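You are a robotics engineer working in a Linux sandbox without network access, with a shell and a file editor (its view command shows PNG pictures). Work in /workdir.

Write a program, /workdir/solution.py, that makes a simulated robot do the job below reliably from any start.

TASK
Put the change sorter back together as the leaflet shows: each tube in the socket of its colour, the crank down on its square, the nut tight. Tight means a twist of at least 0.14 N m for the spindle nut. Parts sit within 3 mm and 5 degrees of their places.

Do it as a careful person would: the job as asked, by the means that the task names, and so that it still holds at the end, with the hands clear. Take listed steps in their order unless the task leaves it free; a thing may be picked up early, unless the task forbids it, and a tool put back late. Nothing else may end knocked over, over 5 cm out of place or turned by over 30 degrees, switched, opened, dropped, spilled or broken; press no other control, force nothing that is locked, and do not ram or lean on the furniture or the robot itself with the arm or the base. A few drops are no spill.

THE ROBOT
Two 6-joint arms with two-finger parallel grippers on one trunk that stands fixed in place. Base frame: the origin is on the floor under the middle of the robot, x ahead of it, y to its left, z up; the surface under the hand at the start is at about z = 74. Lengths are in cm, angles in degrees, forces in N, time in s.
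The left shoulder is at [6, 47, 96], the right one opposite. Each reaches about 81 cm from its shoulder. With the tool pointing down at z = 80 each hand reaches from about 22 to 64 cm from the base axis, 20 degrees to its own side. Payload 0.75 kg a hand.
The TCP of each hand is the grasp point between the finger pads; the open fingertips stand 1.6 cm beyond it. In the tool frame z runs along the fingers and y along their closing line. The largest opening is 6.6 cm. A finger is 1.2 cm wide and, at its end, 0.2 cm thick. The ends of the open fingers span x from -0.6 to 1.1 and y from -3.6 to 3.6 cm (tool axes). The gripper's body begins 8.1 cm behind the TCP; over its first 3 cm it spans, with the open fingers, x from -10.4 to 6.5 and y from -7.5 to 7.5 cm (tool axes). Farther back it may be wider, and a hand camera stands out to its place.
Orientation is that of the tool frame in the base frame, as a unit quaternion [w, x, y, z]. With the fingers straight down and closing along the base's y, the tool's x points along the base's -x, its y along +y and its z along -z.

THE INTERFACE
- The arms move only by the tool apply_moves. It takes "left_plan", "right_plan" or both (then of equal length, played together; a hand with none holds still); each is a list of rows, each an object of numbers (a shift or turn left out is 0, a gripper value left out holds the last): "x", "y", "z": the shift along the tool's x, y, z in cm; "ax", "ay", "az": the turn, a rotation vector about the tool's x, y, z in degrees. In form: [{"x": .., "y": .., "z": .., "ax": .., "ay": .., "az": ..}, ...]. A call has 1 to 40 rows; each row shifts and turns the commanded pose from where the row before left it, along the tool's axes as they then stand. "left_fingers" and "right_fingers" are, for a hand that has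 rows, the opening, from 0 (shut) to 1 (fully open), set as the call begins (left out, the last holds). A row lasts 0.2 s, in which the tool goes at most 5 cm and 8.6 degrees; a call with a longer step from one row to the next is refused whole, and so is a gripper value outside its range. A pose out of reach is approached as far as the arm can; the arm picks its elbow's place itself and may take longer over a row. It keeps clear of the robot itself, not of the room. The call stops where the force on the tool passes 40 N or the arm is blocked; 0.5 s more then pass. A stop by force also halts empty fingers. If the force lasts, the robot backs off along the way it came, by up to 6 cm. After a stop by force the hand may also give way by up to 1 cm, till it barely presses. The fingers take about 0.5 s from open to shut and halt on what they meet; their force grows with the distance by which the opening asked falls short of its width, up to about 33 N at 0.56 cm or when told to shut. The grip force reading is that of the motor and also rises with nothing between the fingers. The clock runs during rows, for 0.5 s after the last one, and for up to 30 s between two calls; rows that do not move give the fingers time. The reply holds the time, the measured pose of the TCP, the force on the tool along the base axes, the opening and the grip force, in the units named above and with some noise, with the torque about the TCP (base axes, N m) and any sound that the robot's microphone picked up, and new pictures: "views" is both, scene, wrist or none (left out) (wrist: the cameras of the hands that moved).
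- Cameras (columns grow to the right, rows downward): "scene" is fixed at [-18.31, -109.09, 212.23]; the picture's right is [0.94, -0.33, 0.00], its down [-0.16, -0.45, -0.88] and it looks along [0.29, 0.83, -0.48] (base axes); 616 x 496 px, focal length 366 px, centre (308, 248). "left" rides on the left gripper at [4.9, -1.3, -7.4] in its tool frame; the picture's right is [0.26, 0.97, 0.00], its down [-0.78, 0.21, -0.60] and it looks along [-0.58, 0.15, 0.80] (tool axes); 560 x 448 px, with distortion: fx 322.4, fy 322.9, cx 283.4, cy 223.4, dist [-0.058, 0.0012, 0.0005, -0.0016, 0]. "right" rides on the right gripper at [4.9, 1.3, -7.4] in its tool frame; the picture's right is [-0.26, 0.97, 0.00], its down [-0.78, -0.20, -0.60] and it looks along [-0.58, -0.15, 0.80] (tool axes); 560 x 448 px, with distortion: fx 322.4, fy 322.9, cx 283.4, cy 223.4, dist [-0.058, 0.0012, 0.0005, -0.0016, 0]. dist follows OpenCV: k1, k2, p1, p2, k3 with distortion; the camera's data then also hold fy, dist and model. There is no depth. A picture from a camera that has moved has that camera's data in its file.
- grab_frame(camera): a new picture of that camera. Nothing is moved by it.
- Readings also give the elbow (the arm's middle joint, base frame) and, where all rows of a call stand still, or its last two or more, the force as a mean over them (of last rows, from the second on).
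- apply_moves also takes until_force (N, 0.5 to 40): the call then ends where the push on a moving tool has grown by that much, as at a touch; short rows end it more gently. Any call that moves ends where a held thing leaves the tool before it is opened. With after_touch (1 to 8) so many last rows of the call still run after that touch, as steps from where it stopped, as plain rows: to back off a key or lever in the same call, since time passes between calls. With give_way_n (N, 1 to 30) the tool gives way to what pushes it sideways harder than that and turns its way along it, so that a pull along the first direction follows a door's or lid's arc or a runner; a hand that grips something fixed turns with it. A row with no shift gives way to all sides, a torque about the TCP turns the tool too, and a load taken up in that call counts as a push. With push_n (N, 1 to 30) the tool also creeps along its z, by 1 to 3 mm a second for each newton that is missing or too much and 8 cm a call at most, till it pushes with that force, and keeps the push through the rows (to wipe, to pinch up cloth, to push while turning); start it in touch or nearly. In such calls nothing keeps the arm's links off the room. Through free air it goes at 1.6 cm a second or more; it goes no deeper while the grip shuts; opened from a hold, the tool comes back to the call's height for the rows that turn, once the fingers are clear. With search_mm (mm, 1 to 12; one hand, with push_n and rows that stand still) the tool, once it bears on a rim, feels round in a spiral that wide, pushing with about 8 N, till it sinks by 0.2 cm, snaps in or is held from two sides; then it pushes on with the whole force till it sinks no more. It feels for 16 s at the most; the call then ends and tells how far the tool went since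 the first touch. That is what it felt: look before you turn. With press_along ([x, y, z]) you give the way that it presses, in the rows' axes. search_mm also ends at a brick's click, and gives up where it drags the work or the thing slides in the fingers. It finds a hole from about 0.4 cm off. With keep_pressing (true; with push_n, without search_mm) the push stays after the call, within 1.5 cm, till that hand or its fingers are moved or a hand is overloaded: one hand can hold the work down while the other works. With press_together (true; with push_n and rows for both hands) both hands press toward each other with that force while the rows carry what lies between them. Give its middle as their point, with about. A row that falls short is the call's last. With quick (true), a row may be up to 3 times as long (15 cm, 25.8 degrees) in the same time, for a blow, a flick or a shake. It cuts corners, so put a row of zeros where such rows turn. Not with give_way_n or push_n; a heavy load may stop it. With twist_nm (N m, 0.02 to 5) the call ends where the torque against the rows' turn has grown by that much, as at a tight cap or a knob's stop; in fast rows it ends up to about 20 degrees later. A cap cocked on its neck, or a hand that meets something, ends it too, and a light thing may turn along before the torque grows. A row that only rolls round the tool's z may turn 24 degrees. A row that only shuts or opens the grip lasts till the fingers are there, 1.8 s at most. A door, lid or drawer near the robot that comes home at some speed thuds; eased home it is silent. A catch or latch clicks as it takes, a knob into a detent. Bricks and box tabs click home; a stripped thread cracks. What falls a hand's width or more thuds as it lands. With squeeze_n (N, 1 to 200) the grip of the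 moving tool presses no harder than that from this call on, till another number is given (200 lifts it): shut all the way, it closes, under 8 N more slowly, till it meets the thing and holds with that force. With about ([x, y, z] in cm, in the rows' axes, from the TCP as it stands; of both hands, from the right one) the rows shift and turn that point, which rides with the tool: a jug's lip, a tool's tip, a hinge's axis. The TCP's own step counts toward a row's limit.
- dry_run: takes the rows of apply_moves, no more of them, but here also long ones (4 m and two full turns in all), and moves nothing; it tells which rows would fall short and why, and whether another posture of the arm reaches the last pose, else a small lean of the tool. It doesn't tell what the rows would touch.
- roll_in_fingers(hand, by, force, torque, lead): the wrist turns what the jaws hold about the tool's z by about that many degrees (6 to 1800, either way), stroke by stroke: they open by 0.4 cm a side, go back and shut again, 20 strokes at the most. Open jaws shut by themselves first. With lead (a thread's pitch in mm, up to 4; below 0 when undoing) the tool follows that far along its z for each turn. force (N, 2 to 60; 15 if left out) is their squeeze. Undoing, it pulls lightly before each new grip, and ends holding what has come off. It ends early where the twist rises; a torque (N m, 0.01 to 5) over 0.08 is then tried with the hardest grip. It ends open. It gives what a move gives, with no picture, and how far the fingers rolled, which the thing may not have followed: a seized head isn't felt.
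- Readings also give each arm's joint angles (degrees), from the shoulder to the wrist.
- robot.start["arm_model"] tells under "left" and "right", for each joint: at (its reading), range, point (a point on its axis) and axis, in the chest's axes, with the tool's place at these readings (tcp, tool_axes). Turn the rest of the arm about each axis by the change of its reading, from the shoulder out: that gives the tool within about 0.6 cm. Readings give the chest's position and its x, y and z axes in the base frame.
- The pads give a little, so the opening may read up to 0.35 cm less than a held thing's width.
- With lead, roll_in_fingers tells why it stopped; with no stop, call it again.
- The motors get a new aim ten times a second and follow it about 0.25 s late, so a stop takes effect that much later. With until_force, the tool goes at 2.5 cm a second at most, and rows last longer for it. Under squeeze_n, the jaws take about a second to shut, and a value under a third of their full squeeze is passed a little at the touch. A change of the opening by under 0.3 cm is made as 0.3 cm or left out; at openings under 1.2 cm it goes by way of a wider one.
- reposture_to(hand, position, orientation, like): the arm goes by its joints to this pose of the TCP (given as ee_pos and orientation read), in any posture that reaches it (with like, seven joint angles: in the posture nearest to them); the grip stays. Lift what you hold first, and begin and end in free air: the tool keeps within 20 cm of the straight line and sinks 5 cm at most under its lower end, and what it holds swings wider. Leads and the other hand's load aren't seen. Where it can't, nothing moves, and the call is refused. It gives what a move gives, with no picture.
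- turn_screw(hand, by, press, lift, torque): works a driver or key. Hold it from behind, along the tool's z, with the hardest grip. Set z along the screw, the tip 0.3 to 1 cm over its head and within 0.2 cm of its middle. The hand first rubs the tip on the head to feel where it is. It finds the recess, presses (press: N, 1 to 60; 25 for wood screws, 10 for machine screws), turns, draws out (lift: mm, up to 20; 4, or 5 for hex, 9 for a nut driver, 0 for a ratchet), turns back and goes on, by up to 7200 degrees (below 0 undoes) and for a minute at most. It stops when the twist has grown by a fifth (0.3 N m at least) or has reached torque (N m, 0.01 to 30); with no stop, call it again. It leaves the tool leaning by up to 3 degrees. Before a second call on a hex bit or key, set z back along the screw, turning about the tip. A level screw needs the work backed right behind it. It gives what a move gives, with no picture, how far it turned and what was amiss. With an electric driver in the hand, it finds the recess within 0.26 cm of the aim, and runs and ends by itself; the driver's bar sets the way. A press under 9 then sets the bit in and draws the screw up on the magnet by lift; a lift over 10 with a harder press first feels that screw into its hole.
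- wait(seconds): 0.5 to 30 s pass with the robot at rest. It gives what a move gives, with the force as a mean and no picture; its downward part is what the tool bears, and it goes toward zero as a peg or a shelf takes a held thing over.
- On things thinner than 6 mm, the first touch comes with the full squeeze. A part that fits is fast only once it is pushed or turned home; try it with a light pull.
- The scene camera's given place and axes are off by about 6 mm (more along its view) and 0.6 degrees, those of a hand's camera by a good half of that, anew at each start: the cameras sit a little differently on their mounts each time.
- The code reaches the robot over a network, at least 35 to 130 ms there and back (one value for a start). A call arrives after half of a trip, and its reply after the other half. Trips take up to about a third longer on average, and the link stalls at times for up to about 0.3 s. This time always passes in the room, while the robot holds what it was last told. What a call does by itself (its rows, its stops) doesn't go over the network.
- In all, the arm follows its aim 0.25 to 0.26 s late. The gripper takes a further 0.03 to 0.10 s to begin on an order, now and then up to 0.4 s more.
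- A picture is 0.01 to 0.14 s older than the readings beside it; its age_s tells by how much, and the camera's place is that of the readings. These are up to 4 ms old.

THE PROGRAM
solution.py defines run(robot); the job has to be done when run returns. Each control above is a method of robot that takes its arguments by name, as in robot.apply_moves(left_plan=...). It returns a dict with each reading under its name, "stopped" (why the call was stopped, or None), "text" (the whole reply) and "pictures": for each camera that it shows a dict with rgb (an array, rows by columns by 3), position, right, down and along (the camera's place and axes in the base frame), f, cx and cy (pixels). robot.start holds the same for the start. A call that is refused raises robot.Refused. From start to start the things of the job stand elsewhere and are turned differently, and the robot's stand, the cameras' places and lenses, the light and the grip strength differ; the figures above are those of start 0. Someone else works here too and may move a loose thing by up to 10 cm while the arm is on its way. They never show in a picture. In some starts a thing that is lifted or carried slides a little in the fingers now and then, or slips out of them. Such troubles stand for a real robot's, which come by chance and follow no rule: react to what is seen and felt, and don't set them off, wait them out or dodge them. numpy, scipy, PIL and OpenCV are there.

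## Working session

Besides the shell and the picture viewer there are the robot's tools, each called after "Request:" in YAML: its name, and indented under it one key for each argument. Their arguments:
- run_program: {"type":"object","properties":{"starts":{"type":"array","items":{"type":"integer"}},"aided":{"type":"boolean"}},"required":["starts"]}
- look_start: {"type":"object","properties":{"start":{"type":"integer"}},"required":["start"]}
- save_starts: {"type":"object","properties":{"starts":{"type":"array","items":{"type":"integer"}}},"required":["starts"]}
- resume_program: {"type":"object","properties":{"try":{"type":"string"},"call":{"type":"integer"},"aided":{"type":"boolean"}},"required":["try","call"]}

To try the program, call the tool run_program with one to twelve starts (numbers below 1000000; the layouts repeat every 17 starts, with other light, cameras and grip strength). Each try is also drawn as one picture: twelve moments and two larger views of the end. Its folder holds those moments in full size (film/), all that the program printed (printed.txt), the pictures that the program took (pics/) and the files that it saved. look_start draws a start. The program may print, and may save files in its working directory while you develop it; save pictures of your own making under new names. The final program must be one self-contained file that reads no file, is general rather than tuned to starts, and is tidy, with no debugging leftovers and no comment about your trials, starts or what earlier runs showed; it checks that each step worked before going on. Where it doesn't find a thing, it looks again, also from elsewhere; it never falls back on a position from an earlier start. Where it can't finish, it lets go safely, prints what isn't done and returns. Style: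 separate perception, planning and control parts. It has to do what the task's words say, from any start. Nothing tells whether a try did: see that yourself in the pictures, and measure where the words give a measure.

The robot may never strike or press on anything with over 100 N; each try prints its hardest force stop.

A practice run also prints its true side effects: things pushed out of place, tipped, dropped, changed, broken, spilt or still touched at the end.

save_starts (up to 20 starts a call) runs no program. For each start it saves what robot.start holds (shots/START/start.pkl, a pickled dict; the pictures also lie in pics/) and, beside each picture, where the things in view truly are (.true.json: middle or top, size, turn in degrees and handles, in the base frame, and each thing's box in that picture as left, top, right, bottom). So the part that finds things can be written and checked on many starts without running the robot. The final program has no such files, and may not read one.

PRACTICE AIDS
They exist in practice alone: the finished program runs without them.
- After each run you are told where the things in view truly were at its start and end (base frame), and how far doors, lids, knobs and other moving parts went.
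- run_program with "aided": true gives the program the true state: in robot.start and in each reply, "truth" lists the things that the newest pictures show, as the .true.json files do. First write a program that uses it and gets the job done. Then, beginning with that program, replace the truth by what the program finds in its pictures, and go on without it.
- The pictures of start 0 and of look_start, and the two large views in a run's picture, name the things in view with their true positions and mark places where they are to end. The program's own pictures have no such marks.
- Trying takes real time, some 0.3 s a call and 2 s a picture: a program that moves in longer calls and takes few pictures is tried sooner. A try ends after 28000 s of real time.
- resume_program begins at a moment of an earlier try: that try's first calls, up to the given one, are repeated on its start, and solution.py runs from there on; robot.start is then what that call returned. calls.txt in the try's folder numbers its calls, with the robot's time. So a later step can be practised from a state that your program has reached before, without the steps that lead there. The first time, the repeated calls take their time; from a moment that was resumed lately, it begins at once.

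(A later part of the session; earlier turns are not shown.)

```bash
cd /workdir; cat src/a_geometry.py src/b_parts.py
```

```text
"""Puts the change sorter together: tubes, shield, rail, bowl, disc, crank, nut.

Lengths are in cm and angles in degrees. A pose is a 4 x 4 matrix; a twist is a
shift followed by a rotation vector in radians.
"""
from collections import namedtuple
from itertools import permutations, product

import cv2
import numpy as np
from scipy.spatial.transform import Rotation


# =============================================================================
# Geometry
# =============================================================================

def turn(axis, degrees):
    """Pose, or array of poses, turned about a coordinate axis."""
    angle = np.radians(degrees)
    i, j = {'x': (1, 2), 'y': (2, 0), 'z': (0, 1)}[axis]
    pose = np.tile(np.eye(4), np.shape(angle) + (1, 1))
    pose[..., i, i] = pose[..., j, j] = np.cos(angle)
    pose[..., j, i] = np.sin(angle)
    pose[..., i, j] = -np.sin(angle)
    return pose


def shift(x=0.0, y=0.0, z=0.0):
    """Pose, or array of poses, shifted along the coordinate axes."""
    offset = np.stack(np.broadcast_arrays(x, y, z), -1)
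    pose = np.tile(np.eye(4), offset.shape[:-1] + (1, 1))
    pose[..., :3, 3] = offset
    return pose


DOWN = turn('y', 180)


def inverse(pose):
    return np.linalg.inv(pose)


def transform(pose, points):
    """Points (n x 3) carried by a pose, or by each of an array of poses."""
    return points @ np.swapaxes(pose[..., :3, :3], -1, -2) + pose[..., None, :3, 3]


def about(point, pose):
    """A turn, or array of turns, about this point in place of the origin."""
    return shift(*point) @ pose @ shift(*np.negative(point))


def twist_pose(twist):
    pose = shift(*twist[:3])
    pose[:3, :3] = cv2.Rodrigues(np.array(twist[3:], float))[0]
    return pose


def pose_twist(pose):
    return np.r_[pose[:3, 3], Rotation.from_matrix(pose[:3, :3]).as_rotvec()]


def adjoint(pose):
    """Matrix that takes a twist from the axes of a pose to those of its parent."""
    rotation = pose[:3, :3]
    matrix = np.zeros((6, 6))
    matrix[:3, :3] = matrix[3:, 3:] = rotation
    matrix[:3, 3:] = np.cross(pose[:3, 3], rotation.T).T
    return matrix


def gap(first, second):
    """Distance and angle between two poses."""
    twist = pose_twist(inverse(first) @ second)
    return np.linalg.norm(twist[:3]), np.degrees(np.linalg.norm(twist[3:]))


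def yaw_of(pose):
    return np.degrees(np.arctan2(pose[1, 0], pose[0, 0]))


def lean_of(pose):
    """Angle between the z axis of a pose and the vertical."""
    return np.degrees(np.arccos(np.clip(pose[..., 2, 2], -1, 1)))


def wrap(degrees, period=360):
    return (degrees + period / 2) % period - period / 2


def unit(vectors):
    return vectors / np.maximum(np.linalg.norm(vectors, axis=-1, keepdims=True), 1e-9)


Box = namedtuple('Box', 'x y z colour bevel', defaults=[0.03])
Ring = namedtuple('Ring', 'centre inner outer z colour bevel', defaults=[0.03])
Hole = namedtuple('Hole', 'centre radius z')
Outline = namedtuple('Outline', 'points tangents outward rim colours probes')


class Shape:
    """A rigid body made of boxes and upright rings, sampled along its edges."""

    def __init__(self, step, *pieces):
        self.step = step
        self.edges, self.walls, self.boxes, self.rings = [], [], [], []
        for piece in pieces:
            {Box: self._add_box, Ring: self._add_ring, Hole: self._add_hole}[type(piece)](*piece)
        self.edges = np.vstack(self.edges)
        self.walls = np.vstack(self.walls or [np.zeros((0, 5))])
        self.boxes = np.reshape(self.boxes, (-1, 8))
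        self.rings = np.reshape(self.rings, (-1, 7))
        points = self.edges[:, :3]
        self.low, self.high = points.min(0), points.max(0)
        self.centre, self.radius = (self.low + self.high) / 2, np.linalg.norm(self.high - self.low) / 2
        self.samples = points[np.unique(np.round(points / 1.3), axis=0, return_index=True)[1]]

    def _stations(self, low, high):
        count = max(1, round((high - low) / self.step))
        return low + (np.arange(count) + 0.5) / count * (high - low)

    def _add_edge(self, points, tangent, first_normal, second_normal, bevel, colour):
        vectors = np.broadcast_arrays(points, tangent, first_normal, second_normal)
        self.edges.append(np.hstack([*vectors, np.tile([bevel, colour], (len(points), 1))]))

    def _add_box(self, x, y, z, colour, bevel):
        limits, axes = np.sort([x, y, z], axis=1).astype(float), np.eye(3)
        self.boxes.append([*limits[:, 0], *limits[:, 1], bevel, colour])
        for along, i, j in product(range(3), (0, 1), (0, 1)):
            u, v = (along + 1) % 3, (along + 2) % 3
            low, high = limits[along]
            if high - low >= 0.35:
                points = (self._stations(low + bevel, high - bevel)[:, None] * axes[along]
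                          + limits[u, i] * axes[u] + limits[v, j] * axes[v])
                self._add_edge(points, axes[along], (2 * i - 1) * axes[u], (2 * j - 1) * axes[v],
                               bevel, colour)

    def _add_circle(self, centre, radius, z, up, outward, bevel, colour):
        count = max(14, round(2 * np.pi * radius / self.step))
        radial = turn('z', np.arange(count) * 360 / count)[:, :3, 0]
        self._add_edge(np.r_[centre, z] + radius * radial, np.cross([0, 0, 1], radial),
                       [0, 0, up], outward * radial, bevel, colour)

    def _add_ring(self, centre, inner, outer, z, colour, bevel):
        self.rings.append([*centre, *z, inner, outer, bevel])
        for level, up in zip(z, (-1, 1)):
            self._add_circle(centre, outer, level, up, 1, bevel, colour)
            if inner > 0:
                self._add_circle(centre, inner, level, up, -1, 0, ANY)
        levels = self._stations(z[0] + bevel, z[1] - bevel)
        self.walls.append([[*centre, level, outer, colour] for level in levels])

    def _add_hole(self, centre, radius, z):
        self._add_circle(centre, radius, z, 1, -1, 0, ANY)

    def outline(self, eye):
        """Edge points that face the eye; rim marks those on a silhouette."""
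        points, tangents, first, second, bevel, colours = np.split(self.edges, [3, 6, 9, 12, 13], 1)
        sight = unit(eye - points)
        faces = np.stack([(first * sight).sum(1) > 0, (second * sight).sum(1) > 0])
        rim, facing = faces[0] != faces[1], faces.any(0)
        middle = unit(first + second)
        outward = unit(np.cross(tangents, sight))
        outward *= np.sign((outward * middle).sum(1, keepdims=True))
        points = points + bevel * (np.where(rim[:, None], outward, middle) - first - second)
        probes = points + (0.04 + 0.3 * bevel) * middle
        groups = [[column[facing] for column in (points, tangents, outward, rim, colours[:, 0], probes)]]

        offset = eye[:2] - self.walls[:, :2]
        ratio = self.walls[:, 3] / np.maximum(np.linalg.norm(offset, axis=1), 1e-6)
        walls, offset, ratio = self.walls[ratio < 0.83], offset[ratio < 0.83], ratio[ratio < 0.83]
        for side in (-1, 1):
            angle = np.arctan2(offset[:, 1], offset[:, 0]) + side * np.arccos(ratio)
            outward = np.c_[np.cos(angle), np.sin(angle), 0 * angle]
            points = walls[:, :3] + walls[:, 3:4] * outward
            groups.append([points, np.tile([0, 0, 1.0], (len(walls), 1)), outward,
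                           np.ones(len(walls), bool), walls[:, 4], points + 0.04 * outward])
        return Outline(*map(np.concatenate, zip(*groups)))

    def hides(self, points, eye):
        """Which of the points this body hides from the eye."""
        ray = eye - points
        ray[np.abs(ray) < 1e-9] = 1e-9
        hidden = np.zeros(len(points), bool)
        for box in self.boxes[self.boxes[:, 7] != GLASS]:
            inset = 0.3 * box[6]
            low, high = (box[:3] + inset - points) / ray, (box[3:6] - inset - points) / ray
            hidden |= (np.maximum(np.minimum(low, high).max(1), 0)
                       < np.minimum(np.maximum(low, high).min(1), 1))
        a = (ray[:, :2] ** 2).sum(1)
        for x, y, bottom, top, inner, outer, bevel in self.rings:
            offset = points[:, :2] - [x, y]
            b, c = (offset * ray[:, :2]).sum(1), (offset ** 2).sum(1)
            root = np.sqrt(np.maximum(b * b - a * (c - outer ** 2), 0))
            low = (bottom + 0.3 * bevel - points[:, 2]) / ray[:, 2]
            high = (top - 0.3 * bevel - points[:, 2]) / ray[:, 2]
            enter = np.maximum(np.maximum(np.minimum(low, high), (-b - root) / a), 0)
            leave = np.minimum(np.minimum(np.maximum(low, high), (-b + root) / a), 1)
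            widest = np.maximum(a * enter ** 2 + 2 * b * enter, a * leave ** 2 + 2 * b * leave) + c
            hidden |= (enter < leave) & (widest > inner ** 2)
        return hidden

    def resting(self, angles):
        """Poses of the body, over the origin of a floor, rolled about x by each of the angles."""
        poses = about((0, 0, self.centre[2]), turn('x', np.array(angles, float)))
        return shift(z=-transform(poses, self.edges[:, :3])[..., 2].min(-1)) @ poses

    def distance(self, points):
        """Signed distance from each point to the body."""
        def outside(excess):
            return np.linalg.norm(np.maximum(excess, 0), axis=1) + np.minimum(excess.max(1), 0)

        nearest = np.full(len(points), np.inf)
        for box in self.boxes:
            nearest = np.minimum(nearest, outside(np.maximum(box[:3] - points, points - box[3:6])))
        for x, y, bottom, top, inner, outer, _ in self.rings:
            radial = np.hypot(points[:, 0] - x, points[:, 1] - y)
            excess = np.c_[np.maximum(radial - outer, inner - radial if inner else -outer),
                           np.maximum(bottom - points[:, 2], points[:, 2] - top)]
            nearest = np.minimum(nearest, outside(excess))
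        return nearest


# =============================================================================
# Models of the parts
# =============================================================================
# Each part's frame has its origin on the underside and z up. On the base, x runs
# along the row of sockets and -y is the front.

ANY, GLASS, TEAL, GREEN, RED, BLUE, ORANGE, YELLOW, CREAM, BLACK, BRASS, WOOD, STEEL = range(13)

FEET, PLATE_TOP, POST_TOP, TOWER_TOP, LUG_TOP = 0.22, 1.97, 9.74, 11.75, 12.44
SOCKET_Y, SOCKET_TOP, SLOT_Y = -5.31, 3.0, -7.905
SPINDLE, SPINDLE_TOP = (0, 1.73), 19.0
PIN_X, PIN_TOP = 8.41, 11.0
TUBE_HEIGHT, TUBE_RINGS = 7.48, (2.4, 4.4, 6.4)
STAND_FLOOR, STRIP_LEVEL = 0.4, 7.0
BOWL_FLOOR, HUB_TOP, SQUARE_TOP = 0.43, 4.57, 5.37
# Colour, place of the socket along the row, and radius of each tube.
TUBES = {'quarter tube': (ORANGE, 5.60, 1.455), 'dime tube': (GREEN, -5.60, 1.135),
         'nickel tube': (BLUE, 1.71, 1.30), 'penny tube': (RED, -2.00, 1.19)}
ROUND = 15

# pose: the tool in the part's frame; width: of the part between the pads;
# opening: of the fingers on the way in; cost: how much it is to be avoided.
Grasp = namedtuple('Grasp', 'pose width opening cost')
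# Pairs of points, facing along the normals, at the first of which a channel of the picture reads higher.
Marks = namedtuple('Marks', 'channel higher lower normals')
TINT, SATURATION, BRIGHTNESS = range(3)
# For a part that has fallen over. grasps: more of them; sides: the turns about x at which it can lie;
# tilts: those from which it settles on its foot.
Righting = namedtuple('Righting', 'grasps sides tilts', defaults=[(), (), (0, 20, -20, 35, -35, 50, -50)])
# symmetry: the turn about z that leaves the part the same; key: a colour to seek it by, and
# where on the part, give or take, its middle lies; patch: how much of it shows, in square cm;
# swivel: how far it may turn about z as the fingers shut on it; marks: what tells its ends apart.
Part = namedtuple('Part', 'shape symmetry key patch grasps swivel marks righting',
                  defaults=[(), 0, (), Righting()])


def pinches(point, heading, width, opening, depth, cost=0.0, steepest=50):
    """Grasps that close across the heading and lean along it, with the point on the pads."""
    grasps = []
    for way, lean in product((0, 180), range(-steepest, steepest + 1, 5)):
        if abs(lean) > 20 or lean % 10 == 0:
            pose = (shift(*point) @ turn('z', heading + way) @ turn('y', -lean) @ DOWN
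                    @ shift(-0.2 * depth, 0, -depth))
            grasps.append(Grasp(pose, width, opening, cost + (lean / 30) ** 2 + 0.3 * (lean < 0)))
    return grasps


def fan(frame, leans, width, opening, depth):
    """Grasps that close along the y of a frame, at its origin, and lean from its z."""
    return [Grasp(frame @ turn('y', lean) @ turn('z', way) @ DOWN @ shift(-0.2 * depth, 0, -depth), width, opening, 2)
            for lean, way in product(leans, (0, 180))]


def base_part():
    pieces = [Box((-9.5, 9.5), (-9.0, 9.0), (FEET, PLATE_TOP), TEAL, 0.49),
              Box((-3.38, 3.38), (-2.6, 8.42), (1.37, TOWER_TOP), TEAL, 0.4),
              Ring(SPINDLE, 0, 0.39, (TOWER_TOP - 0.3, 18.87), STEEL, 0.25)]
    for colour, x, radius in TUBES.values():
        pieces.append(Ring((x, SOCKET_Y), radius + 0.07, radius + 0.36, (PLATE_TOP, SOCKET_TOP), colour, 0))
    for side in (-1, 1):
        post = (1.67, POST_TOP)
        pieces += [Box((side * 0.91, side * 1.5), (7.24, 8.32), (TOWER_TOP - 0.3, LUG_TOP), TEAL, 0.08),
                   Box((side * 7.73, side * 8.27), (-7.66, -4.21), post, TEAL),
                   Box((side * 7.73, side * 8.27), (-8.79, -8.15), post, TEAL),
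                   Box((side * 8.27, side * 9.11), (-8.79, -4.21), post, TEAL),
                   Ring((side * PIN_X, SOCKET_Y + 0.02), 0, 0.305, (POST_TOP - 0.2, 10.87), STEEL, 0.2)]
    return Part(Shape(0.45, *pieces), 360, (TEAL, (0, 0.5, 4.5), 3.5), 380)


def tube_part(colour, radius):
    shape = Shape(0.25, Ring((0, 0), 0, radius, (0, TUBE_HEIGHT), colour, 0.04),
                  Hole((0, 0), radius - 0.2, TUBE_HEIGHT))
    grasps = pinches((0, 0, TUBE_HEIGHT - 0.7), 0, 2 * radius, 2 * radius + 2.2, 0.8, steepest=70)
    radial, up = turn('z', np.arange(0, 360, 20))[:, :3, 0], np.array([0, 0, 1])
    marks = [Marks(SATURATION, radius * radial + (TUBE_HEIGHT - level) * up, radius * radial + level * up, radial)
             for level in TUBE_RINGS]
    marks.append(Marks(BRIGHTNESS, (radius - 0.1) * radial + TUBE_HEIGHT * up, 0.3 * radial + TUBE_HEIGHT * up, up))
    spares = [grasp for level in (1.0, 3.0, 5.0, 6.5) for grasp in
              fan(shift(z=level) @ turn('z', 90), range(30, 181, 15), 2 * radius, 2 * radius + 1.8, 0.8)]
    return Part(shape, ROUND, (colour, (0, 0, TUBE_HEIGHT / 2), 0.8), 14, grasps, 0, marks,
                Righting(spares, (90, -90), (0,)))


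def stand_part():
    blocks = [Box((x * 4.71, x * 6.27), (y * 0.275, y * 1.03), (0.25, 2.15), WOOD)
              for x, y in product((-1, 1), repeat=2)]
    plate = Box((-7.5, 7.5), (-2.97, 2.97), (0, 0.35), WOOD)
    return Part(Shape(0.3, plate, *blocks), 180, (WOOD, (0, 0, 0.5), 1.5), 70)


def shield_part():
    shape = Shape(0.25, Box((-8.2, 8.2), (-0.19, 0.19), (6.42, 7.61), BLACK),
                  Box((-8.2, 8.2), (-0.19, 0.19), (0, 6.42), GLASS, 0))
    grasps = [grasp for x in (0, -2, 2, -4, 4, -5.5, 5.5)
              for grasp in pinches((x, 0, STRIP_LEVEL), 0, 0.4, 3.2, 0.5, (x / 4) ** 2, 70)]
    rim = np.array([(x, 0, 0) for x in range(-7, 8)] + [(x, 0, z) for x in (-8.2, 8.2) for z in range(1, 6)])
    outward = np.where(rim[:, 2:] > 0, np.sign(rim) * [0.7, 0, 0], [0, 0, -0.7])
    marks = [Marks(TINT, rim - outward, rim + outward, np.array([0, side, 0])) for side in (-1, 1)]
    return Part(shape, 180, (BLACK, (0, 0, STRIP_LEVEL), 1.5), 14, grasps, marks=marks)


def rail_part():
    holes = [Hole((x, 0.83), radius - 0.205, 0.47) for _, x, radius in TUBES.values()]
    holes += [Hole((side * PIN_X, 0.83), 0.37, 0.47) for side in (-1, 1)]
    shape = Shape(0.3, Box((-9.1, 9.1), (-2.57, 2.57), (0, 0.47), STEEL),
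                  Box((-9.1, 9.1), (-2.57, -2.21), (0.45, 1.6), YELLOW),
                  Box((-9.1, 9.1), (2.29, 2.57), (0.37, 1.29), STEEL), *holes)
    grasps = [grasp for x in (0, -2.5, 2.5, -5, 5)
              for grasp in pinches((x, -2.39, 1.2), 0, 0.36, 2.2, 1.1, (x / 4) ** 2)]
    spares = [grasp for side, height in ((-1, 1.6), (1, 1.29)) for grasp in
              fan(shift(0, 2.4 * side, height / 2) @ turn('x', -90 * side), range(-45, 46, 15), height, height + 2, 0.6)]
    return Part(shape, 360, (YELLOW, (0, -2.39, 1.2), 1.5), 14, grasps, righting=Righting(spares, (90, -90)))


def bowl_part():
    spout = [Box((-1.53, 1.53), (-7.44, -7.16), (0, 1.34), RED),
             Box((-1.43, 1.43), (-7.34, -5.0), (0, 0.3), RED, 0)]
    spout += [Box((side * 1.26, side * 1.53), (-7.44, -5.0), (0, 1.34), RED) for side in (-1, 1)]
    shape = Shape(0.3, Ring((0, 0), 4.915, 5.25, (0, 3.8), CREAM, 0.04),
                  Ring((0, 0), 0.476, 5.0, (0, BOWL_FLOOR), CREAM, 0),
                  Box((-0.79, 0.79), (5.0, 6.6), (0, 0.45), CREAM), *spout)
    grasps = [grasp for angle in range(0, 360, 15)
              for grasp in pinches(turn('z', angle)[:3, :3] @ [5.08, 0, 2.8], angle + 90, 0.34, 2.6, 0.6)]
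    lip = np.array([(x, -7.3, 1.34) for x in (-1.4, -0.5, 0.5, 1.4)])
    marks = [Marks(SATURATION, lip, lip * [0, 0.5, 0.3], np.array([0, 0, 1]))]
    spares = fan(shift(0, -6.7, 0.7) @ turn('z', -90), range(90, 181, 10), 3.06, 5.0, 0.6)
    return Part(shape, 360, (CREAM, (0, 0, 2.2), 1.2), 95, grasps, 3, marks, Righting(spares, (180,)))


def disc_part():
    shape = Shape(0.22, Ring((0, 0), 0, 4.6, (0, 0.41), BLACK),
                  Ring((0, 0), 0, 1.52, (0.2, HUB_TOP), BLACK),
                  Box((-0.9, 0.9), (-0.9, 0.9), (HUB_TOP - 0.2, SQUARE_TOP), STEEL),
                  Hole((0, 0), 0.47, SQUARE_TOP))
    grasps = [grasp for heading in range(0, 90, ROUND)
              for grasp in pinches((0, 0, 3.6), heading, 3.05, 5.2, 0.6, steepest=60)]
    spares = [grasp for heading in range(0, 90, ROUND) for grasp in
              fan(turn('z', heading) @ shift(0, 4.0, 0.2) @ turn('x', -90), range(-40, 41, 20), 0.41, 2.6, 0.5)]
    return Part(shape, 90, (BLACK, (0, 0, 0.8), 1.2), 60, grasps, 3, righting=Righting(spares))


def crank_part():
    frame = [box for side in (-1, 1)
             for box in (Box((side * 0.99, side * 1.6), (-1.6, 1.6), (0, 0.78), STEEL),
                         Box((-0.99, 0.99), (side * 0.99, side * 1.6), (0, 0.78), STEEL))]
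    shape = Shape(0.2, Box((1.6, 6.42), (-0.59, 0.59), (0, 0.75), STEEL),
                  Ring((5.64, 0), 0, 0.69, (0.75, 3.12), RED, 0.08),
                  Ring((-3.1, 0), 0, 1.57, (0, 0.79), STEEL), *frame)
    spares = fan(shift(5.64, 0, 2.1) @ turn('z', 90), range(-130, 131, 10), 1.38, 3.2, 1.0)
    for side in (-1, 1):
        spares += fan(shift(0, 1.1 * side, 0.39) @ turn('x', -90 * side), range(-50, 51, 10), 0.78, 2.8, 0.9)
    return Part(shape, 360, (RED, (5.64, 0, 2.0), 0.4), 3, pinches((0, 0, 0.5), 0, 3.2, 5.0, 1.25),
                righting=Righting(spares, (111, -111)))


def nut_part():
    shape = Shape(0.14, Ring((0, 0), 0.45, 1.4, (0.1, 1.3), BRASS))
    grasps = pinches((0, 0, 1.0), 0, 2.8, 4.6, 1.1, steepest=70)
    spares = fan(shift(z=0.7) @ turn('z', 90), range(50, 131, 10), 2.8, 4.6, 1.1)
    return Part(shape, ROUND, (BRASS, (0, 0, 0.9), 0.4), 7, grasps, righting=Righting(spares, (90, -90)))


PARTS = {'base': base_part(),
         **{name: tube_part(colour, radius) for name, (colour, _, radius) in TUBES.items()},
         'stand': stand_part(), 'shield': shield_part(), 'rail': rail_part(), 'bowl': bowl_part(),
         'disc': disc_part(), 'crank': crank_part(), 'nut': nut_part()}

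# Where a part may catch on its way down. height: above its place; corners: where on its underside;
# tilt: how far its near side is dipped to find the way in; swing: how far it is turned to and fro.
Ledge = namedtuple('Ledge', 'height corners tilt swing', defaults=[[(0, 0)], 0, 0])
# host: what takes the part; pose: its place in the host's frame; turns: the turn about z between
# equal places; slide: the last stretch, which it may go by itself; thread: how far down it is screwed from there;
# stance: how the part is tilted in that place.
Seat = namedtuple('Seat', 'host pose turns ledges slide thread stance', defaults=[(), 0, 0, np.eye(4)])
DISC_LEVEL = TOWER_TOP + BOWL_FLOOR
THREAD_TOP, THREAD_LENGTH, THREAD_PITCH = 18.57, 0.76, 0.125
SQUARE, SHIELD_ENDS = list(product((-1, 1), repeat=2)), [(-8.2, 0), (8.2, 0)]
STAND_SEAT = Seat('stand', shift(z=STAND_FLOOR), 180, [Ledge(1.75, SHIELD_ENDS, 5)])
# In the leaflet's order.
SEATS = {
    **{name: Seat('base', shift(x, SOCKET_Y, PLATE_TOP), ROUND, [Ledge(SOCKET_TOP - PLATE_TOP, SQUARE, 6)])
       for name, (_, x, _) in TUBES.items()},
    'shield': Seat('base', shift(0, SLOT_Y, PLATE_TOP), 180, [Ledge(POST_TOP - PLATE_TOP, SHIELD_ENDS, 5)], 1.0),
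    'rail': Seat('base', shift(0, SOCKET_Y - 0.81, POST_TOP), 360,
                 [Ledge(PIN_TOP - POST_TOP, [(-PIN_X, 0.83), (PIN_X, 0.83)])]),
    'bowl': Seat('base', shift(*SPINDLE, TOWER_TOP), 360,
                 [Ledge(SPINDLE_TOP - TOWER_TOP), Ledge(LUG_TOP - TOWER_TOP, [(0, 6)], swing=2)]),
    'disc': Seat('base', shift(*SPINDLE, DISC_LEVEL), ROUND, [Ledge(SPINDLE_TOP - DISC_LEVEL)]),
    'crank': Seat('disc', shift(z=HUB_TOP), 90, [Ledge(SQUARE_TOP - HUB_TOP, SQUARE, -5)]),
    'nut': Seat('base', shift(*SPINDLE, THREAD_TOP), 5, [Ledge(SPINDLE_TOP - THREAD_TOP)], thread=THREAD_LENGTH),
}
```

```bash
cd /workdir; cat src/c_robot.py src/d_perception.py
```

```text
# =============================================================================
# Model of the robot
# =============================================================================

HANDS = ('left', 'right')
OTHER_HAND = {'left': 'right', 'right': 'left'}
SIDE = {'left': 1, 'right': -1}
SHOULDER = {'left': np.array([6, 47, 96.0]), 'right': np.array([6, -47, 96.0])}
ELBOW_OFFSET, LINK_LENGTH, HAND_LENGTH = 5.955, 30.0, 19.975
UPPER_ARM, KINK = np.hypot(ELBOW_OFFSET, LINK_LENGTH), np.arctan2(ELBOW_OFFSET, LINK_LENGTH)
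JOINT_AXES = 'zyyzyz'
LINKS = [shift(), shift(ELBOW_OFFSET, 0, LINK_LENGTH), shift(z=LINK_LENGTH),
         shift(), shift(), shift(z=HAND_LENGTH)]
# The working range keeps away from the joint stops and the singular postures.
JOINT_LOW = np.array([-110, -70, 25, -120, 8, -170.0])
JOINT_HIGH = np.array([110, 70, 150, 120, 123, 170.0])
# Torque, in N cm, that bends each joint by a degree.
JOINT_STIFFNESS = np.array([140, 140, 140, 35, 35, 35])
FULL_OPENING = 6.6
CAMERA_MOUNT = {'left': twist_pose([4.8351, -1.3047, -7.3153, -0.5433, -0.4182, 1.2638]),
                'right': twist_pose([4.8365, 1.3097, -7.4198, -0.4483, -0.5821, 1.7600])}

# Sections of a finger: z, then the spans in x and, from the pad outward, in y.
FINGER_SECTIONS = np.array([[1.62, -0.26, 0.74, 0.00, 0.15], [-3.5, -2.10, 1.80, 0.50, 2.47],
                            [-4.4, -2.50, 2.60, 0.55, 2.55], [-5.1, -2.70, 2.65, 0.55, 2.55],
                            [-7.3, -2.00, 1.90, 0.55, 2.55]])
# Balls that cover the gripper's body and the wrist: x, y, z, radius.
BODY_BALLS = np.array(
    [(x, y, -8.6, 1.8) for x in (-1.1, 1.5) for y in np.linspace(-6.4, 6.4, 7)]
    + [(x, y, z, 1.7) for x, z in ((5.4, -8.0), (4.0, -9.5)) for y in (-1.4, 1.4)]
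    + [(x, y, -11.7, 2.7) for x in (-9.7, -7.2, -4.7) for y in (-1.0, 1.0)]
    + [(-0.7, 0, -12.0, 3.6), (0, 0, -16.0, 4.0), (0, 0, -20.0, 4.2)])
# The plate that both arms stand on.
PLINTH = Shape(9, Box((-30, 18.5), (-70, 70), (70, 82.5), BLACK))


def joint_margin(joints):
    """Degrees left to the nearest end of the working range."""
    return np.minimum(joints - JOINT_LOW, JOINT_HIGH - joints).min(-1)


def spare_reach(joints):
    """How much farther from the shoulder the wrist can go."""
    def reach(elbow):
        return (UPPER_ARM + LINK_LENGTH) * np.cos((np.radians(elbow) - KINK) / 2)

    return reach(JOINT_LOW[2]) - reach(joints[..., 2])


def joint_loads(joints):
    """Lever of the arm's weight at each joint, as a share of its greatest."""
    q = np.radians(np.moveaxis(joints, -1, 0))
    upper, fore = np.sin(q[1] + 0.2), np.sin(q[1] + q[2])
    reach = np.cos(q[1] + q[2]) * np.cos(q[3]) * np.sin(q[4]) + fore * np.cos(q[4])
    roll = -fore * np.sin(q[3]) * np.sin(q[4])
    pitch = fore * np.cos(q[3]) * np.cos(q[4]) + np.cos(q[1] + q[2]) * np.sin(q[4])
    return np.stack([0 * fore, 0.55 * upper + 0.38 * fore + 0.07 * reach,
                     0.85 * fore + 0.15 * reach, roll, pitch, 0 * fore], -1)


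def finger_corners(opening, levels):
    """Corners of both fingers' sections at these levels, as finger x level x corner x 3."""
    z, *spans = FINGER_SECTIONS[::-1].T
    x_low, x_high, y_low, y_high = (np.interp(levels, z, span) for span in spans)
    corners = np.array([[x, y + opening / 2, levels]
                        for x in (x_low, (x_low + x_high) / 2, x_high) for y in (y_low, y_high)])
    corners = corners.transpose(2, 0, 1)
    return np.stack([corners, corners * [1, -1, 1]])


def hand_balls(opening, coarse=False):
    """Balls, in the tool's axes, that cover the whole hand."""
    if coarse:
        return np.vstack([np.c_[finger_corners(opening, np.array([0.8, -2, -5])).mean(2).reshape(-1, 3), [0.9, 1.8, 2.5] * 2],
                          BODY_BALLS])
    tips = finger_corners(opening, np.r_[1.62:-3:-0.65, -3.5:-7.5:-0.9]).reshape(-1, 3)
    return np.vstack([np.c_[tips, np.interp(-tips[:, 2], [-1.6, 1, 5], [0, 0.05, 0.4])], BODY_BALLS])


def joint_twists(frames):
    """Twist of the tool, in base axes, for one degree of each joint."""
    axes = [frame[:3, 'xyz'.index(axis)] for frame, axis in zip(frames, JOINT_AXES)]
    points = [frame[:3, 3] for frame in frames]
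    return np.radians(np.c_[np.cross(points, axes), axes].T)


class Linkage:
    """Relates an arm's joint readings to the poses of its links."""

    def __init__(self, hand):
        self.hand = hand
        # By joint: a fixed offset, a give in proportion to its load, and a passing flex.
        self.errors = np.zeros((3, 6))

    def _error(self, joints):
        offsets, give, flex = self.errors
        return offsets + give * joint_loads(joints) + flex

    def chain(self, joints):
        """Frames of the six joints, and the tool's pose."""
        frames, pose = [], shift(*SHOULDER[self.hand])
        for axis, angle, link in zip(JOINT_AXES, np.moveaxis(joints + self._error(joints), -1, 0), LINKS):
            frames.append(pose @ turn(axis, angle))
            pose = frames[-1] @ link
        return frames, pose

    def tool(self, joints):
        return self.chain(joints)[1]

    def solve(self, pose, least_elbow=0):
        """Joint angles that come nearest to a pose, or to each of an array of poses."""
        wrist = pose[..., :3, 3] - HAND_LENGTH * pose[..., :3, 2] - SHOULDER[self.hand]
        cosine = ((wrist ** 2).sum(-1) - UPPER_ARM ** 2 - LINK_LENGTH ** 2) / (2 * UPPER_ARM * LINK_LENGTH)
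        bend = np.maximum(np.arccos(np.clip(cosine, -1, 1)), np.radians(least_elbow) - KINK)
        waist = np.degrees(np.arctan2(wrist[..., 1], wrist[..., 0]))
        shoulder = np.degrees(np.arctan2(np.hypot(wrist[..., 0], wrist[..., 1]), wrist[..., 2]) - KINK
                              - np.arctan2(LINK_LENGTH * np.sin(bend), UPPER_ARM + LINK_LENGTH * np.cos(bend)))
        elbow = np.degrees(bend + KINK)
        rest = turn('y', -shoulder - elbow) @ turn('z', -waist) @ pose
        angles = np.stack([waist, shoulder, elbow, np.degrees(np.arctan2(rest[..., 1, 2], rest[..., 0, 2])),
                           lean_of(rest), np.degrees(np.arctan2(rest[..., 2, 1], -rest[..., 2, 0]))], -1)
        return angles - self._error(angles - self.errors[0])

    def stretch(self, joints):
        """The way of the joints, as a unit vector, that takes the wrist straight away from the shoulder."""
        frames = self.chain(joints)[0]
        outward = unit(frames[3][:3, 3] - SHOULDER[self.hand])
        return unit(np.linalg.lstsq(joint_twists(frames), np.r_[outward, 0, 0, 0], rcond=None)[0])

    def balls(self, joints, carried):
        """Centres and radii of balls on the arm's links and of those that the tool carries."""
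        frames, tool = self.chain(joints)
        shoulder, elbow, wrist = (frames[i][..., None, :3, 3] for i in (1, 2, 3))
        share = np.linspace(0, 1, 7)[:-1, None]
        centres = [transform(tool, carried[:, :3]), elbow + share * (wrist - elbow),
                   shoulder + share[3:] * (elbow - shoulder)]
        return np.concatenate(centres, -2), np.r_[carried[:, 3], np.full(9, 4.0)]

    def bend(self, joints, point):
        """Degrees by which each joint has to be led ahead to press down with 1 N at a point."""
        twists = np.degrees(joint_twists(self.chain(joints)[0]))
        return -(twists[2] + np.cross(twists[3:].T, point)[:, 2]) / JOINT_STIFFNESS

    def line(self, start, goal, step, angle_step):
        """Joint angles in a straight line to the goal, so close that the tool moves a step at most."""
        tools = self.tool(np.linspace(start, goal, 9))
        moves = [gap(a, b) for a, b in zip(tools, tools[1:])]
        count = int(8 * (np.max(moves, 0) / [step, angle_step]).max()) + 1
        return np.linspace(start, goal, count + 1)[1:]


def read_joints(hand, reply):
    """Joint angles that best fit all of a reply's rounded readings."""
    waist, shoulder, _, elbow, roll, pitch, spin = reply[hand + '_joint angles']
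    sign = -SIDE[hand]
    joints = np.array([sign * waist, shoulder, elbow, sign * roll, pitch, sign * spin])
    frames, tool = Linkage(hand).chain(joints)
    twists = joint_twists(frames)
    rows, misses = [np.eye(6) / 0.04], [np.zeros(6)]
    for key, point, used, spread in (('_ee_pos', tool[:3, 3], 6, 0.01),
                                     ('_elbow', frames[2][:3, 3], 2, 0.04)):
        motion = twists[:3] + np.cross(twists[3:].T, point).T
        rows.append(motion * (np.arange(6) < used) / spread)
        misses.append((reply[hand + key] - point) / spread)
    return joints + np.linalg.lstsq(np.vstack(rows), np.concatenate(misses), rcond=None)[0]



# =============================================================================
# Perception: pictures, and outlines fitted to them
# =============================================================================

# Spans of hue (degrees), saturation and brightness, against the table as grey of brightness 1.
COLOUR_SPANS = {TEAL: ((120, 185), (0.08, 0.5), (0.12, 1.2)),
                GREEN: ((100, 145), (0.13, 1.0), (0.12, 1.4)),
                RED: ((-12, 12), (0.25, 1.0), (0.15, 2.2)),
                BLUE: ((206, 258), (0.2, 1.0), (0.1, 1.6)),
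                ORANGE: ((14, 28), (0.38, 1.0), (0.18, 2.2)),
                YELLOW: ((43, 58), (0.28, 1.0), (0.45, 2.4)),
                CREAM: ((32, 60), (0.09, 0.32), (0.45, 1.9)),
                BLACK: ((-60, 300), (0.0, 0.3), (0.0, 0.58)),
                BRASS: ((34, 60), (0.34, 1.0), (0.3, 2.4)),
                WOOD: ((26, 35), (0.27, 0.62), (0.5, 1.8))}

# The visible points of an outline: in the body's axes, and in the picture with their normals.
Trace = namedtuple('Trace', 'points pixels normals weights colours shown')
# pose: the body in the camera's frame; information and gradient: what the picture tells about
# a twist of it; shown: the share of the outline in view; edges, colours: the shares that match.
Sighting = namedtuple('Sighting', 'pose information gradient shown edges colours')


class Lens:
    """Projection of a hand camera."""

    def __init__(self, data):
        self.focal = np.array([data['f'], data.get('fy', data['f'])])
        self.centre = np.array([data['cx'], data['cy']])
        self.distortion = np.array(data.get('dist', np.zeros(5)), float)
        self.size = np.array(data['rgb'].shape[1::-1])

    def project(self, points):
        x, y = np.moveaxis(points[..., :2] / np.maximum(points[..., 2:], 0.3), -1, 0)
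        k1, k2, p1, p2, k3 = self.distortion
        r = np.minimum(x * x + y * y, 2.5)
        gain = 1 + r * (k1 + r * (k2 + r * k3))
        bent = np.stack([x * gain + 2 * p1 * x * y + p2 * (r + 2 * x * x),
                         y * gain + 2 * p2 * x * y + p1 * (r + 2 * y * y)], -1)
        return bent * self.focal + self.centre

    def rays(self, pixels):
        if not len(pixels):
            return np.zeros((0, 3))
        matrix = np.r_[np.c_[np.diag(self.focal), self.centre], [[0, 0, 1]]]
        flat = cv2.undistortPoints(np.reshape(pixels, (-1, 1, 2)).astype(float), matrix, self.distortion)
        return np.c_[flat[:, 0], np.ones(len(flat))]

    def sees(self, points, cover, border=4):
        """Which of the points, in the camera's axes, are in the picture and before its cover."""
        pixels = self.project(points)
        inside = (points[..., 2] > 2) & ((pixels > border) & (pixels < self.size - 1 - border)).all(-1)
        columns, rows = np.moveaxis(np.where(inside[..., None], pixels, 0).astype(int), -1, 0)
        return inside & (points[..., 2] < cover[rows, columns])

    def cover(self, hands, margin, balls=()):
        """Depth of the robot at each pixel, from its hands (pose, opening) and balls (centre, radius)."""
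        patches = []
        for tool, opening in hands:
            for finger in transform(tool, finger_corners(opening, np.linspace(1.62, -7.3, 15))):
                patches += list(np.concatenate([finger[1:], finger[:-1]], 1))
        circle = turn('z', np.arange(0, 360, 30))[:, :2, 0]
        for centre, radius in balls:
            across = unit(np.cross(centre, [0, 1, 0]))
            patches.append(centre + radius * circle @ [across, np.cross(unit(centre), across)])
        patches = [points for points in patches if unit(points)[:, 2].max() > 0.55]
        depth = np.full(self.size[::-1], np.inf, np.float32)
        for points in sorted(patches, key=lambda points: -points[:, 2].mean()):
            cv2.fillConvexPoly(depth, cv2.convexHull(self.project(points).astype(np.int32)),
                               points[:, 2].mean())
        return cv2.erode(depth, np.ones((2 * margin + 1,) * 2, np.uint8))


def sample(image, pixels):
    return cv2.remap(image, pixels.astype(np.float32), None, cv2.INTER_LINEAR,
                     borderMode=cv2.BORDER_REPLICATE)


def slopes(image):
    return [cv2.Sobel(image, cv2.CV_32F, *order, scale=1 / 8) for order in ((1, 0), (0, 1))]


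def edge_worth(slope, level):
    """How surely, from 0 to 1, a slope of colour at this brightness is an edge."""
    contrast = (slope / (0.02 + 0.05 * level)) ** 2
    return contrast / (contrast + 2)


class Picture:
    """A hand camera's picture, scaled to the table's colour."""

    def __init__(self, hand, lens, rgb, white, cover):
        self.hand, self.lens, self.cover = hand, lens, cover
        self.image = cv2.GaussianBlur(rgb / white, (0, 0), 0.6).astype(np.float32)
        across, down = slopes(self.image)
        xx, xy, yy = (cv2.transform(a * b, np.ones((1, 3))) for a, b in
                      ((across, across), (across, down), (down, down)))
        worth = edge_worth(np.sqrt(xx + yy), cv2.cvtColor(self.image, cv2.COLOR_RGB2GRAY)) / (xx + yy + 1e-9)
        # Twice an edge's direction, as a vector, so that crossing edges cancel out.
        self.edge_field = cv2.GaussianBlur(cv2.merge([(xx - yy) * worth, 2 * xy * worth]), (0, 0), 1.5)
        self.hsv = cv2.cvtColor(cv2.GaussianBlur(self.image, (0, 0), 0.7), cv2.COLOR_RGB2HSV)
        self.hsv[..., 0] = (self.hsv[..., 0] + 60) % 360 - 60
        self._masks, self._borders = {}, {}

    def mask(self, colour):
        if colour not in self._masks:
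            low, high = np.array(COLOUR_SPANS[colour], float).T
            self._masks[colour] = (cv2.inRange(self.hsv, low, high) > 0).astype(np.float32)
        return self._masks[colour]

    def border_field(self, colour):
        """Vectors that point out of the patches of a colour, about 1 long at their borders."""
        if colour not in self._borders:
            self._borders[colour] = -6.0 * cv2.merge(slopes(cv2.GaussianBlur(self.mask(colour), (0, 0), 2.5)))
        return self._borders[colour]

    def blobs(self, colour, within=1):
        """Middles and areas of the patches of a colour, largest first."""
        mask = (self.mask(colour) * np.isinf(self.cover) * within).astype(np.uint8)
        mask = cv2.morphologyEx(mask, cv2.MORPH_CLOSE, np.ones((3, 3), np.uint8))
        _, _, stats, middles = cv2.connectedComponentsWithStats(mask)
        order = [i for i in 1 + np.argsort(-stats[1:, 4]) if stats[i, 4] >= 25]
        return middles[order], stats[order, 4]


def trace(shape, pose, picture, others=()):
    """The outline of a body at a pose in the camera's frame, less what the other bodies hide."""
    lens, eye = picture.lens, inverse(pose)[:3, 3]
    outline = shape.outline(eye)
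    seen = np.flatnonzero(~shape.hides(outline.probes, eye))
    whole = len(seen)
    seen = seen[lens.sees(transform(pose, outline.points[seen]), picture.cover)]
    for other, other_pose in others:
        local = transform(inverse(other_pose) @ pose, np.vstack([outline.probes[seen], eye]))
        seen = seen[~other.hides(local[:-1], local[-1])]
    points, tangents, outward, rim, colours, _ = (column[seen] for column in outline)
    placed = transform(pose, points)
    pixels = lens.project(placed)
    along, out = (100 * (lens.project(transform(pose, points + 0.01 * way)) - pixels)
                  for way in (tangents, outward))
    normals = unit(along) @ [[0, 1], [-1, 0]]
    normals *= np.where((out * normals).sum(1, keepdims=True) < 0, -1, 1)
    kept = np.linalg.norm(along, axis=1) * placed[:, 2] > 0.25 * lens.focal[0]
    weights = np.where(rim, 1.0, 0.4) * np.where(colours == GLASS, 0.3, 1.0)
    columns = points, pixels, normals, weights, np.where(rim, colours, ANY)
    return Trace(*(column[kept] for column in columns), len(seen) / max(whole, 1))


def pixel_slopes(lens, pose, points):
    """How the pixels of a body's points move with a twist of its pose (n x 2 x 6)."""
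    placed = transform(pose, points)
    pixels = lens.project(placed)
    shifts = np.stack([1e3 * (lens.project(placed + 1e-3 * axis) - pixels) for axis in pose[:3, :3].T], -1)
    return np.concatenate([shifts, np.cross(points[:, None], shifts)], -1)


def seek_outline(shape, pose, spread, picture, others, random):
    """The pose, within its covariance, whose outline lies best on the picture; and its score."""
    found = trace(shape, pose, picture, others)
    if len(found.points) < 8:
        return pose, -np.inf
    points, pixels, normals, weights, colours = (column[::len(found.points) // 110 + 1] for column in found[:5])
    motion = pixel_slopes(picture.lens, pose, points)
    doubled = np.c_[normals[:, 0] ** 2 - normals[:, 1] ** 2, 2 * normals.prod(1)]
    root = np.linalg.cholesky(spread)
    best, width = np.zeros(6), 1.3 * np.eye(6)
    for count in (900, 300, 200, 200):
        draws = np.vstack([best, best + random.standard_normal((count, 6)) @ width.T])
        moved = pixels + (draws @ (motion @ root).reshape(-1, 6).T).reshape(len(draws), -1, 2)
        match = np.einsum('kni,ni->kn', sample(picture.edge_field, moved), doubled)
        for colour in set(colours) & set(COLOUR_SPANS):
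            chosen = colours == colour
            match[:, chosen] += np.einsum('kni,ni->kn', sample(picture.border_field(colour), moved[:, chosen]),
                                          normals[chosen])
        scores = match @ weights / weights.sum() - 0.004 * (draws ** 2).sum(1)
        order = np.argsort(-scores)
        best, leaders = draws[order[0]], draws[order[:24]]
        width = np.linalg.cholesky(0.6 * np.cov(leaders.T) + 0.05 * width @ width.T)
    return pose @ twist_pose(root @ best), scores.max() * found.shown ** 0.5


def edge_candidates(picture, found, reach):
    """Offsets and worths of the edges that cross each point's normal."""
    steps = np.arange(-reach - 1, reach + 1.01, 0.5)
    lines = found.pixels[:, None] + steps[:, None] * found.normals[:, None]
    sideways = (found.normals @ [[0, 1], [-1, 0]])[:, None]
    profile = sum(sample(picture.image, lines + aside * sideways) for aside in (-1.2, 0, 1.2)) / 3
    slope = np.linalg.norm(profile[:, 2:] - profile[:, :-2], axis=2)
    before, here, after = slope[:, :-2], slope[:, 1:-1], slope[:, 2:]
    fine = np.clip(0.25 * (before - after) / np.minimum(before - 2 * here + after, -1e-9), -0.3, 0.3)
    peaks = (here >= before) & (here > after)
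    return steps[2:-2] + fine, peaks * edge_worth(here, profile[:, 2:-2].mean(2))


def fit_outline(shape, pose, expected, spread, picture, others, reaches=(6, 3)):
    """Draws a pose onto the picture's edges, held to the expected one by its covariance."""
    prior = np.linalg.inv(spread)
    for reach in reaches:
        found = trace(shape, pose, picture, others)
        if len(found.points) < 8:
            return None
        offsets, worths = edge_candidates(picture, found, reach)
        motion = np.einsum('ni,nij->nj', found.normals, pixel_slopes(picture.lens, pose, found.points))
        strain, step = pose_twist(inverse(expected) @ pose), np.zeros(6)
        rows = np.arange(len(motion))
        for scale in np.repeat(np.maximum(reach * np.array([0.5, 0.35, 0.25, 0.2]), 0.6), 2):
            misses = offsets - (motion @ step)[:, None]
            chosen = (worths / (1 + (misses / scale) ** 2)).argmax(1)
            miss, worth = misses[rows, chosen], found.weights * worths[rows, chosen]
            weighted = motion.T * worth / (1 + (miss / scale) ** 2) ** 2 / max(1, scale ** 2)
            information = weighted @ motion
            step += np.linalg.solve(information + prior, weighted @ miss - prior @ (strain + step))
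        pose = pose @ twist_pose(step)
    inside = found.pixels + ((motion @ step - 2.0)[:, None] * found.normals)
    matches = [sample(picture.mask(colour), inside[None, found.colours == colour])[0]
               for colour in set(found.colours) & set(COLOUR_SPANS)]
    return Sighting(pose, information, prior @ (strain + step), found.shown,
                    (worth / (1 + miss ** 2)).sum() / found.weights.sum(),
                    np.concatenate(matches).mean() if matches else 0.6)


class Fingers:
    """The edges by which a hand's own camera sees its fingers."""

    # Two ends, measured from the pad, the span between them that is used, and the way out.
    EDGES = [((0.735, 0.146, 1.626), (1.769, 2.475, -3.5), (0.03, 0.65, 16), (1, 1, 0)),
             ((0.735, 0, 1.626), (-0.259, 0, 1.597), (0.2, 0.8, 6), (0, -1, 0.2)),
             ((-0.259, 0, 1.597), (-2.448, 0.609, -4.5), (0.04, 0.8, 16), (0, -1, 0))]

    def __init__(self, opening):
        self.rows = []
        for (first, last, span, outward), side in product(self.EDGES, ([1, 1, 1], [1, -1, 1])):
            way = np.subtract(last, first)
            self.rows += [np.array([np.add(first, [0, opening / 2, 0]) + share * way, unit(way), outward]) * side
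                          for share in np.linspace(*span)]

    def outline(self, eye):
        points, tangents, outward = np.swapaxes(self.rows, 0, 1)
        return Outline(points, tangents, outward, np.ones(len(points), bool), np.full(len(points), BLACK), points)

    def hides(self, points, eye):
        return np.zeros(len(points), bool)
```

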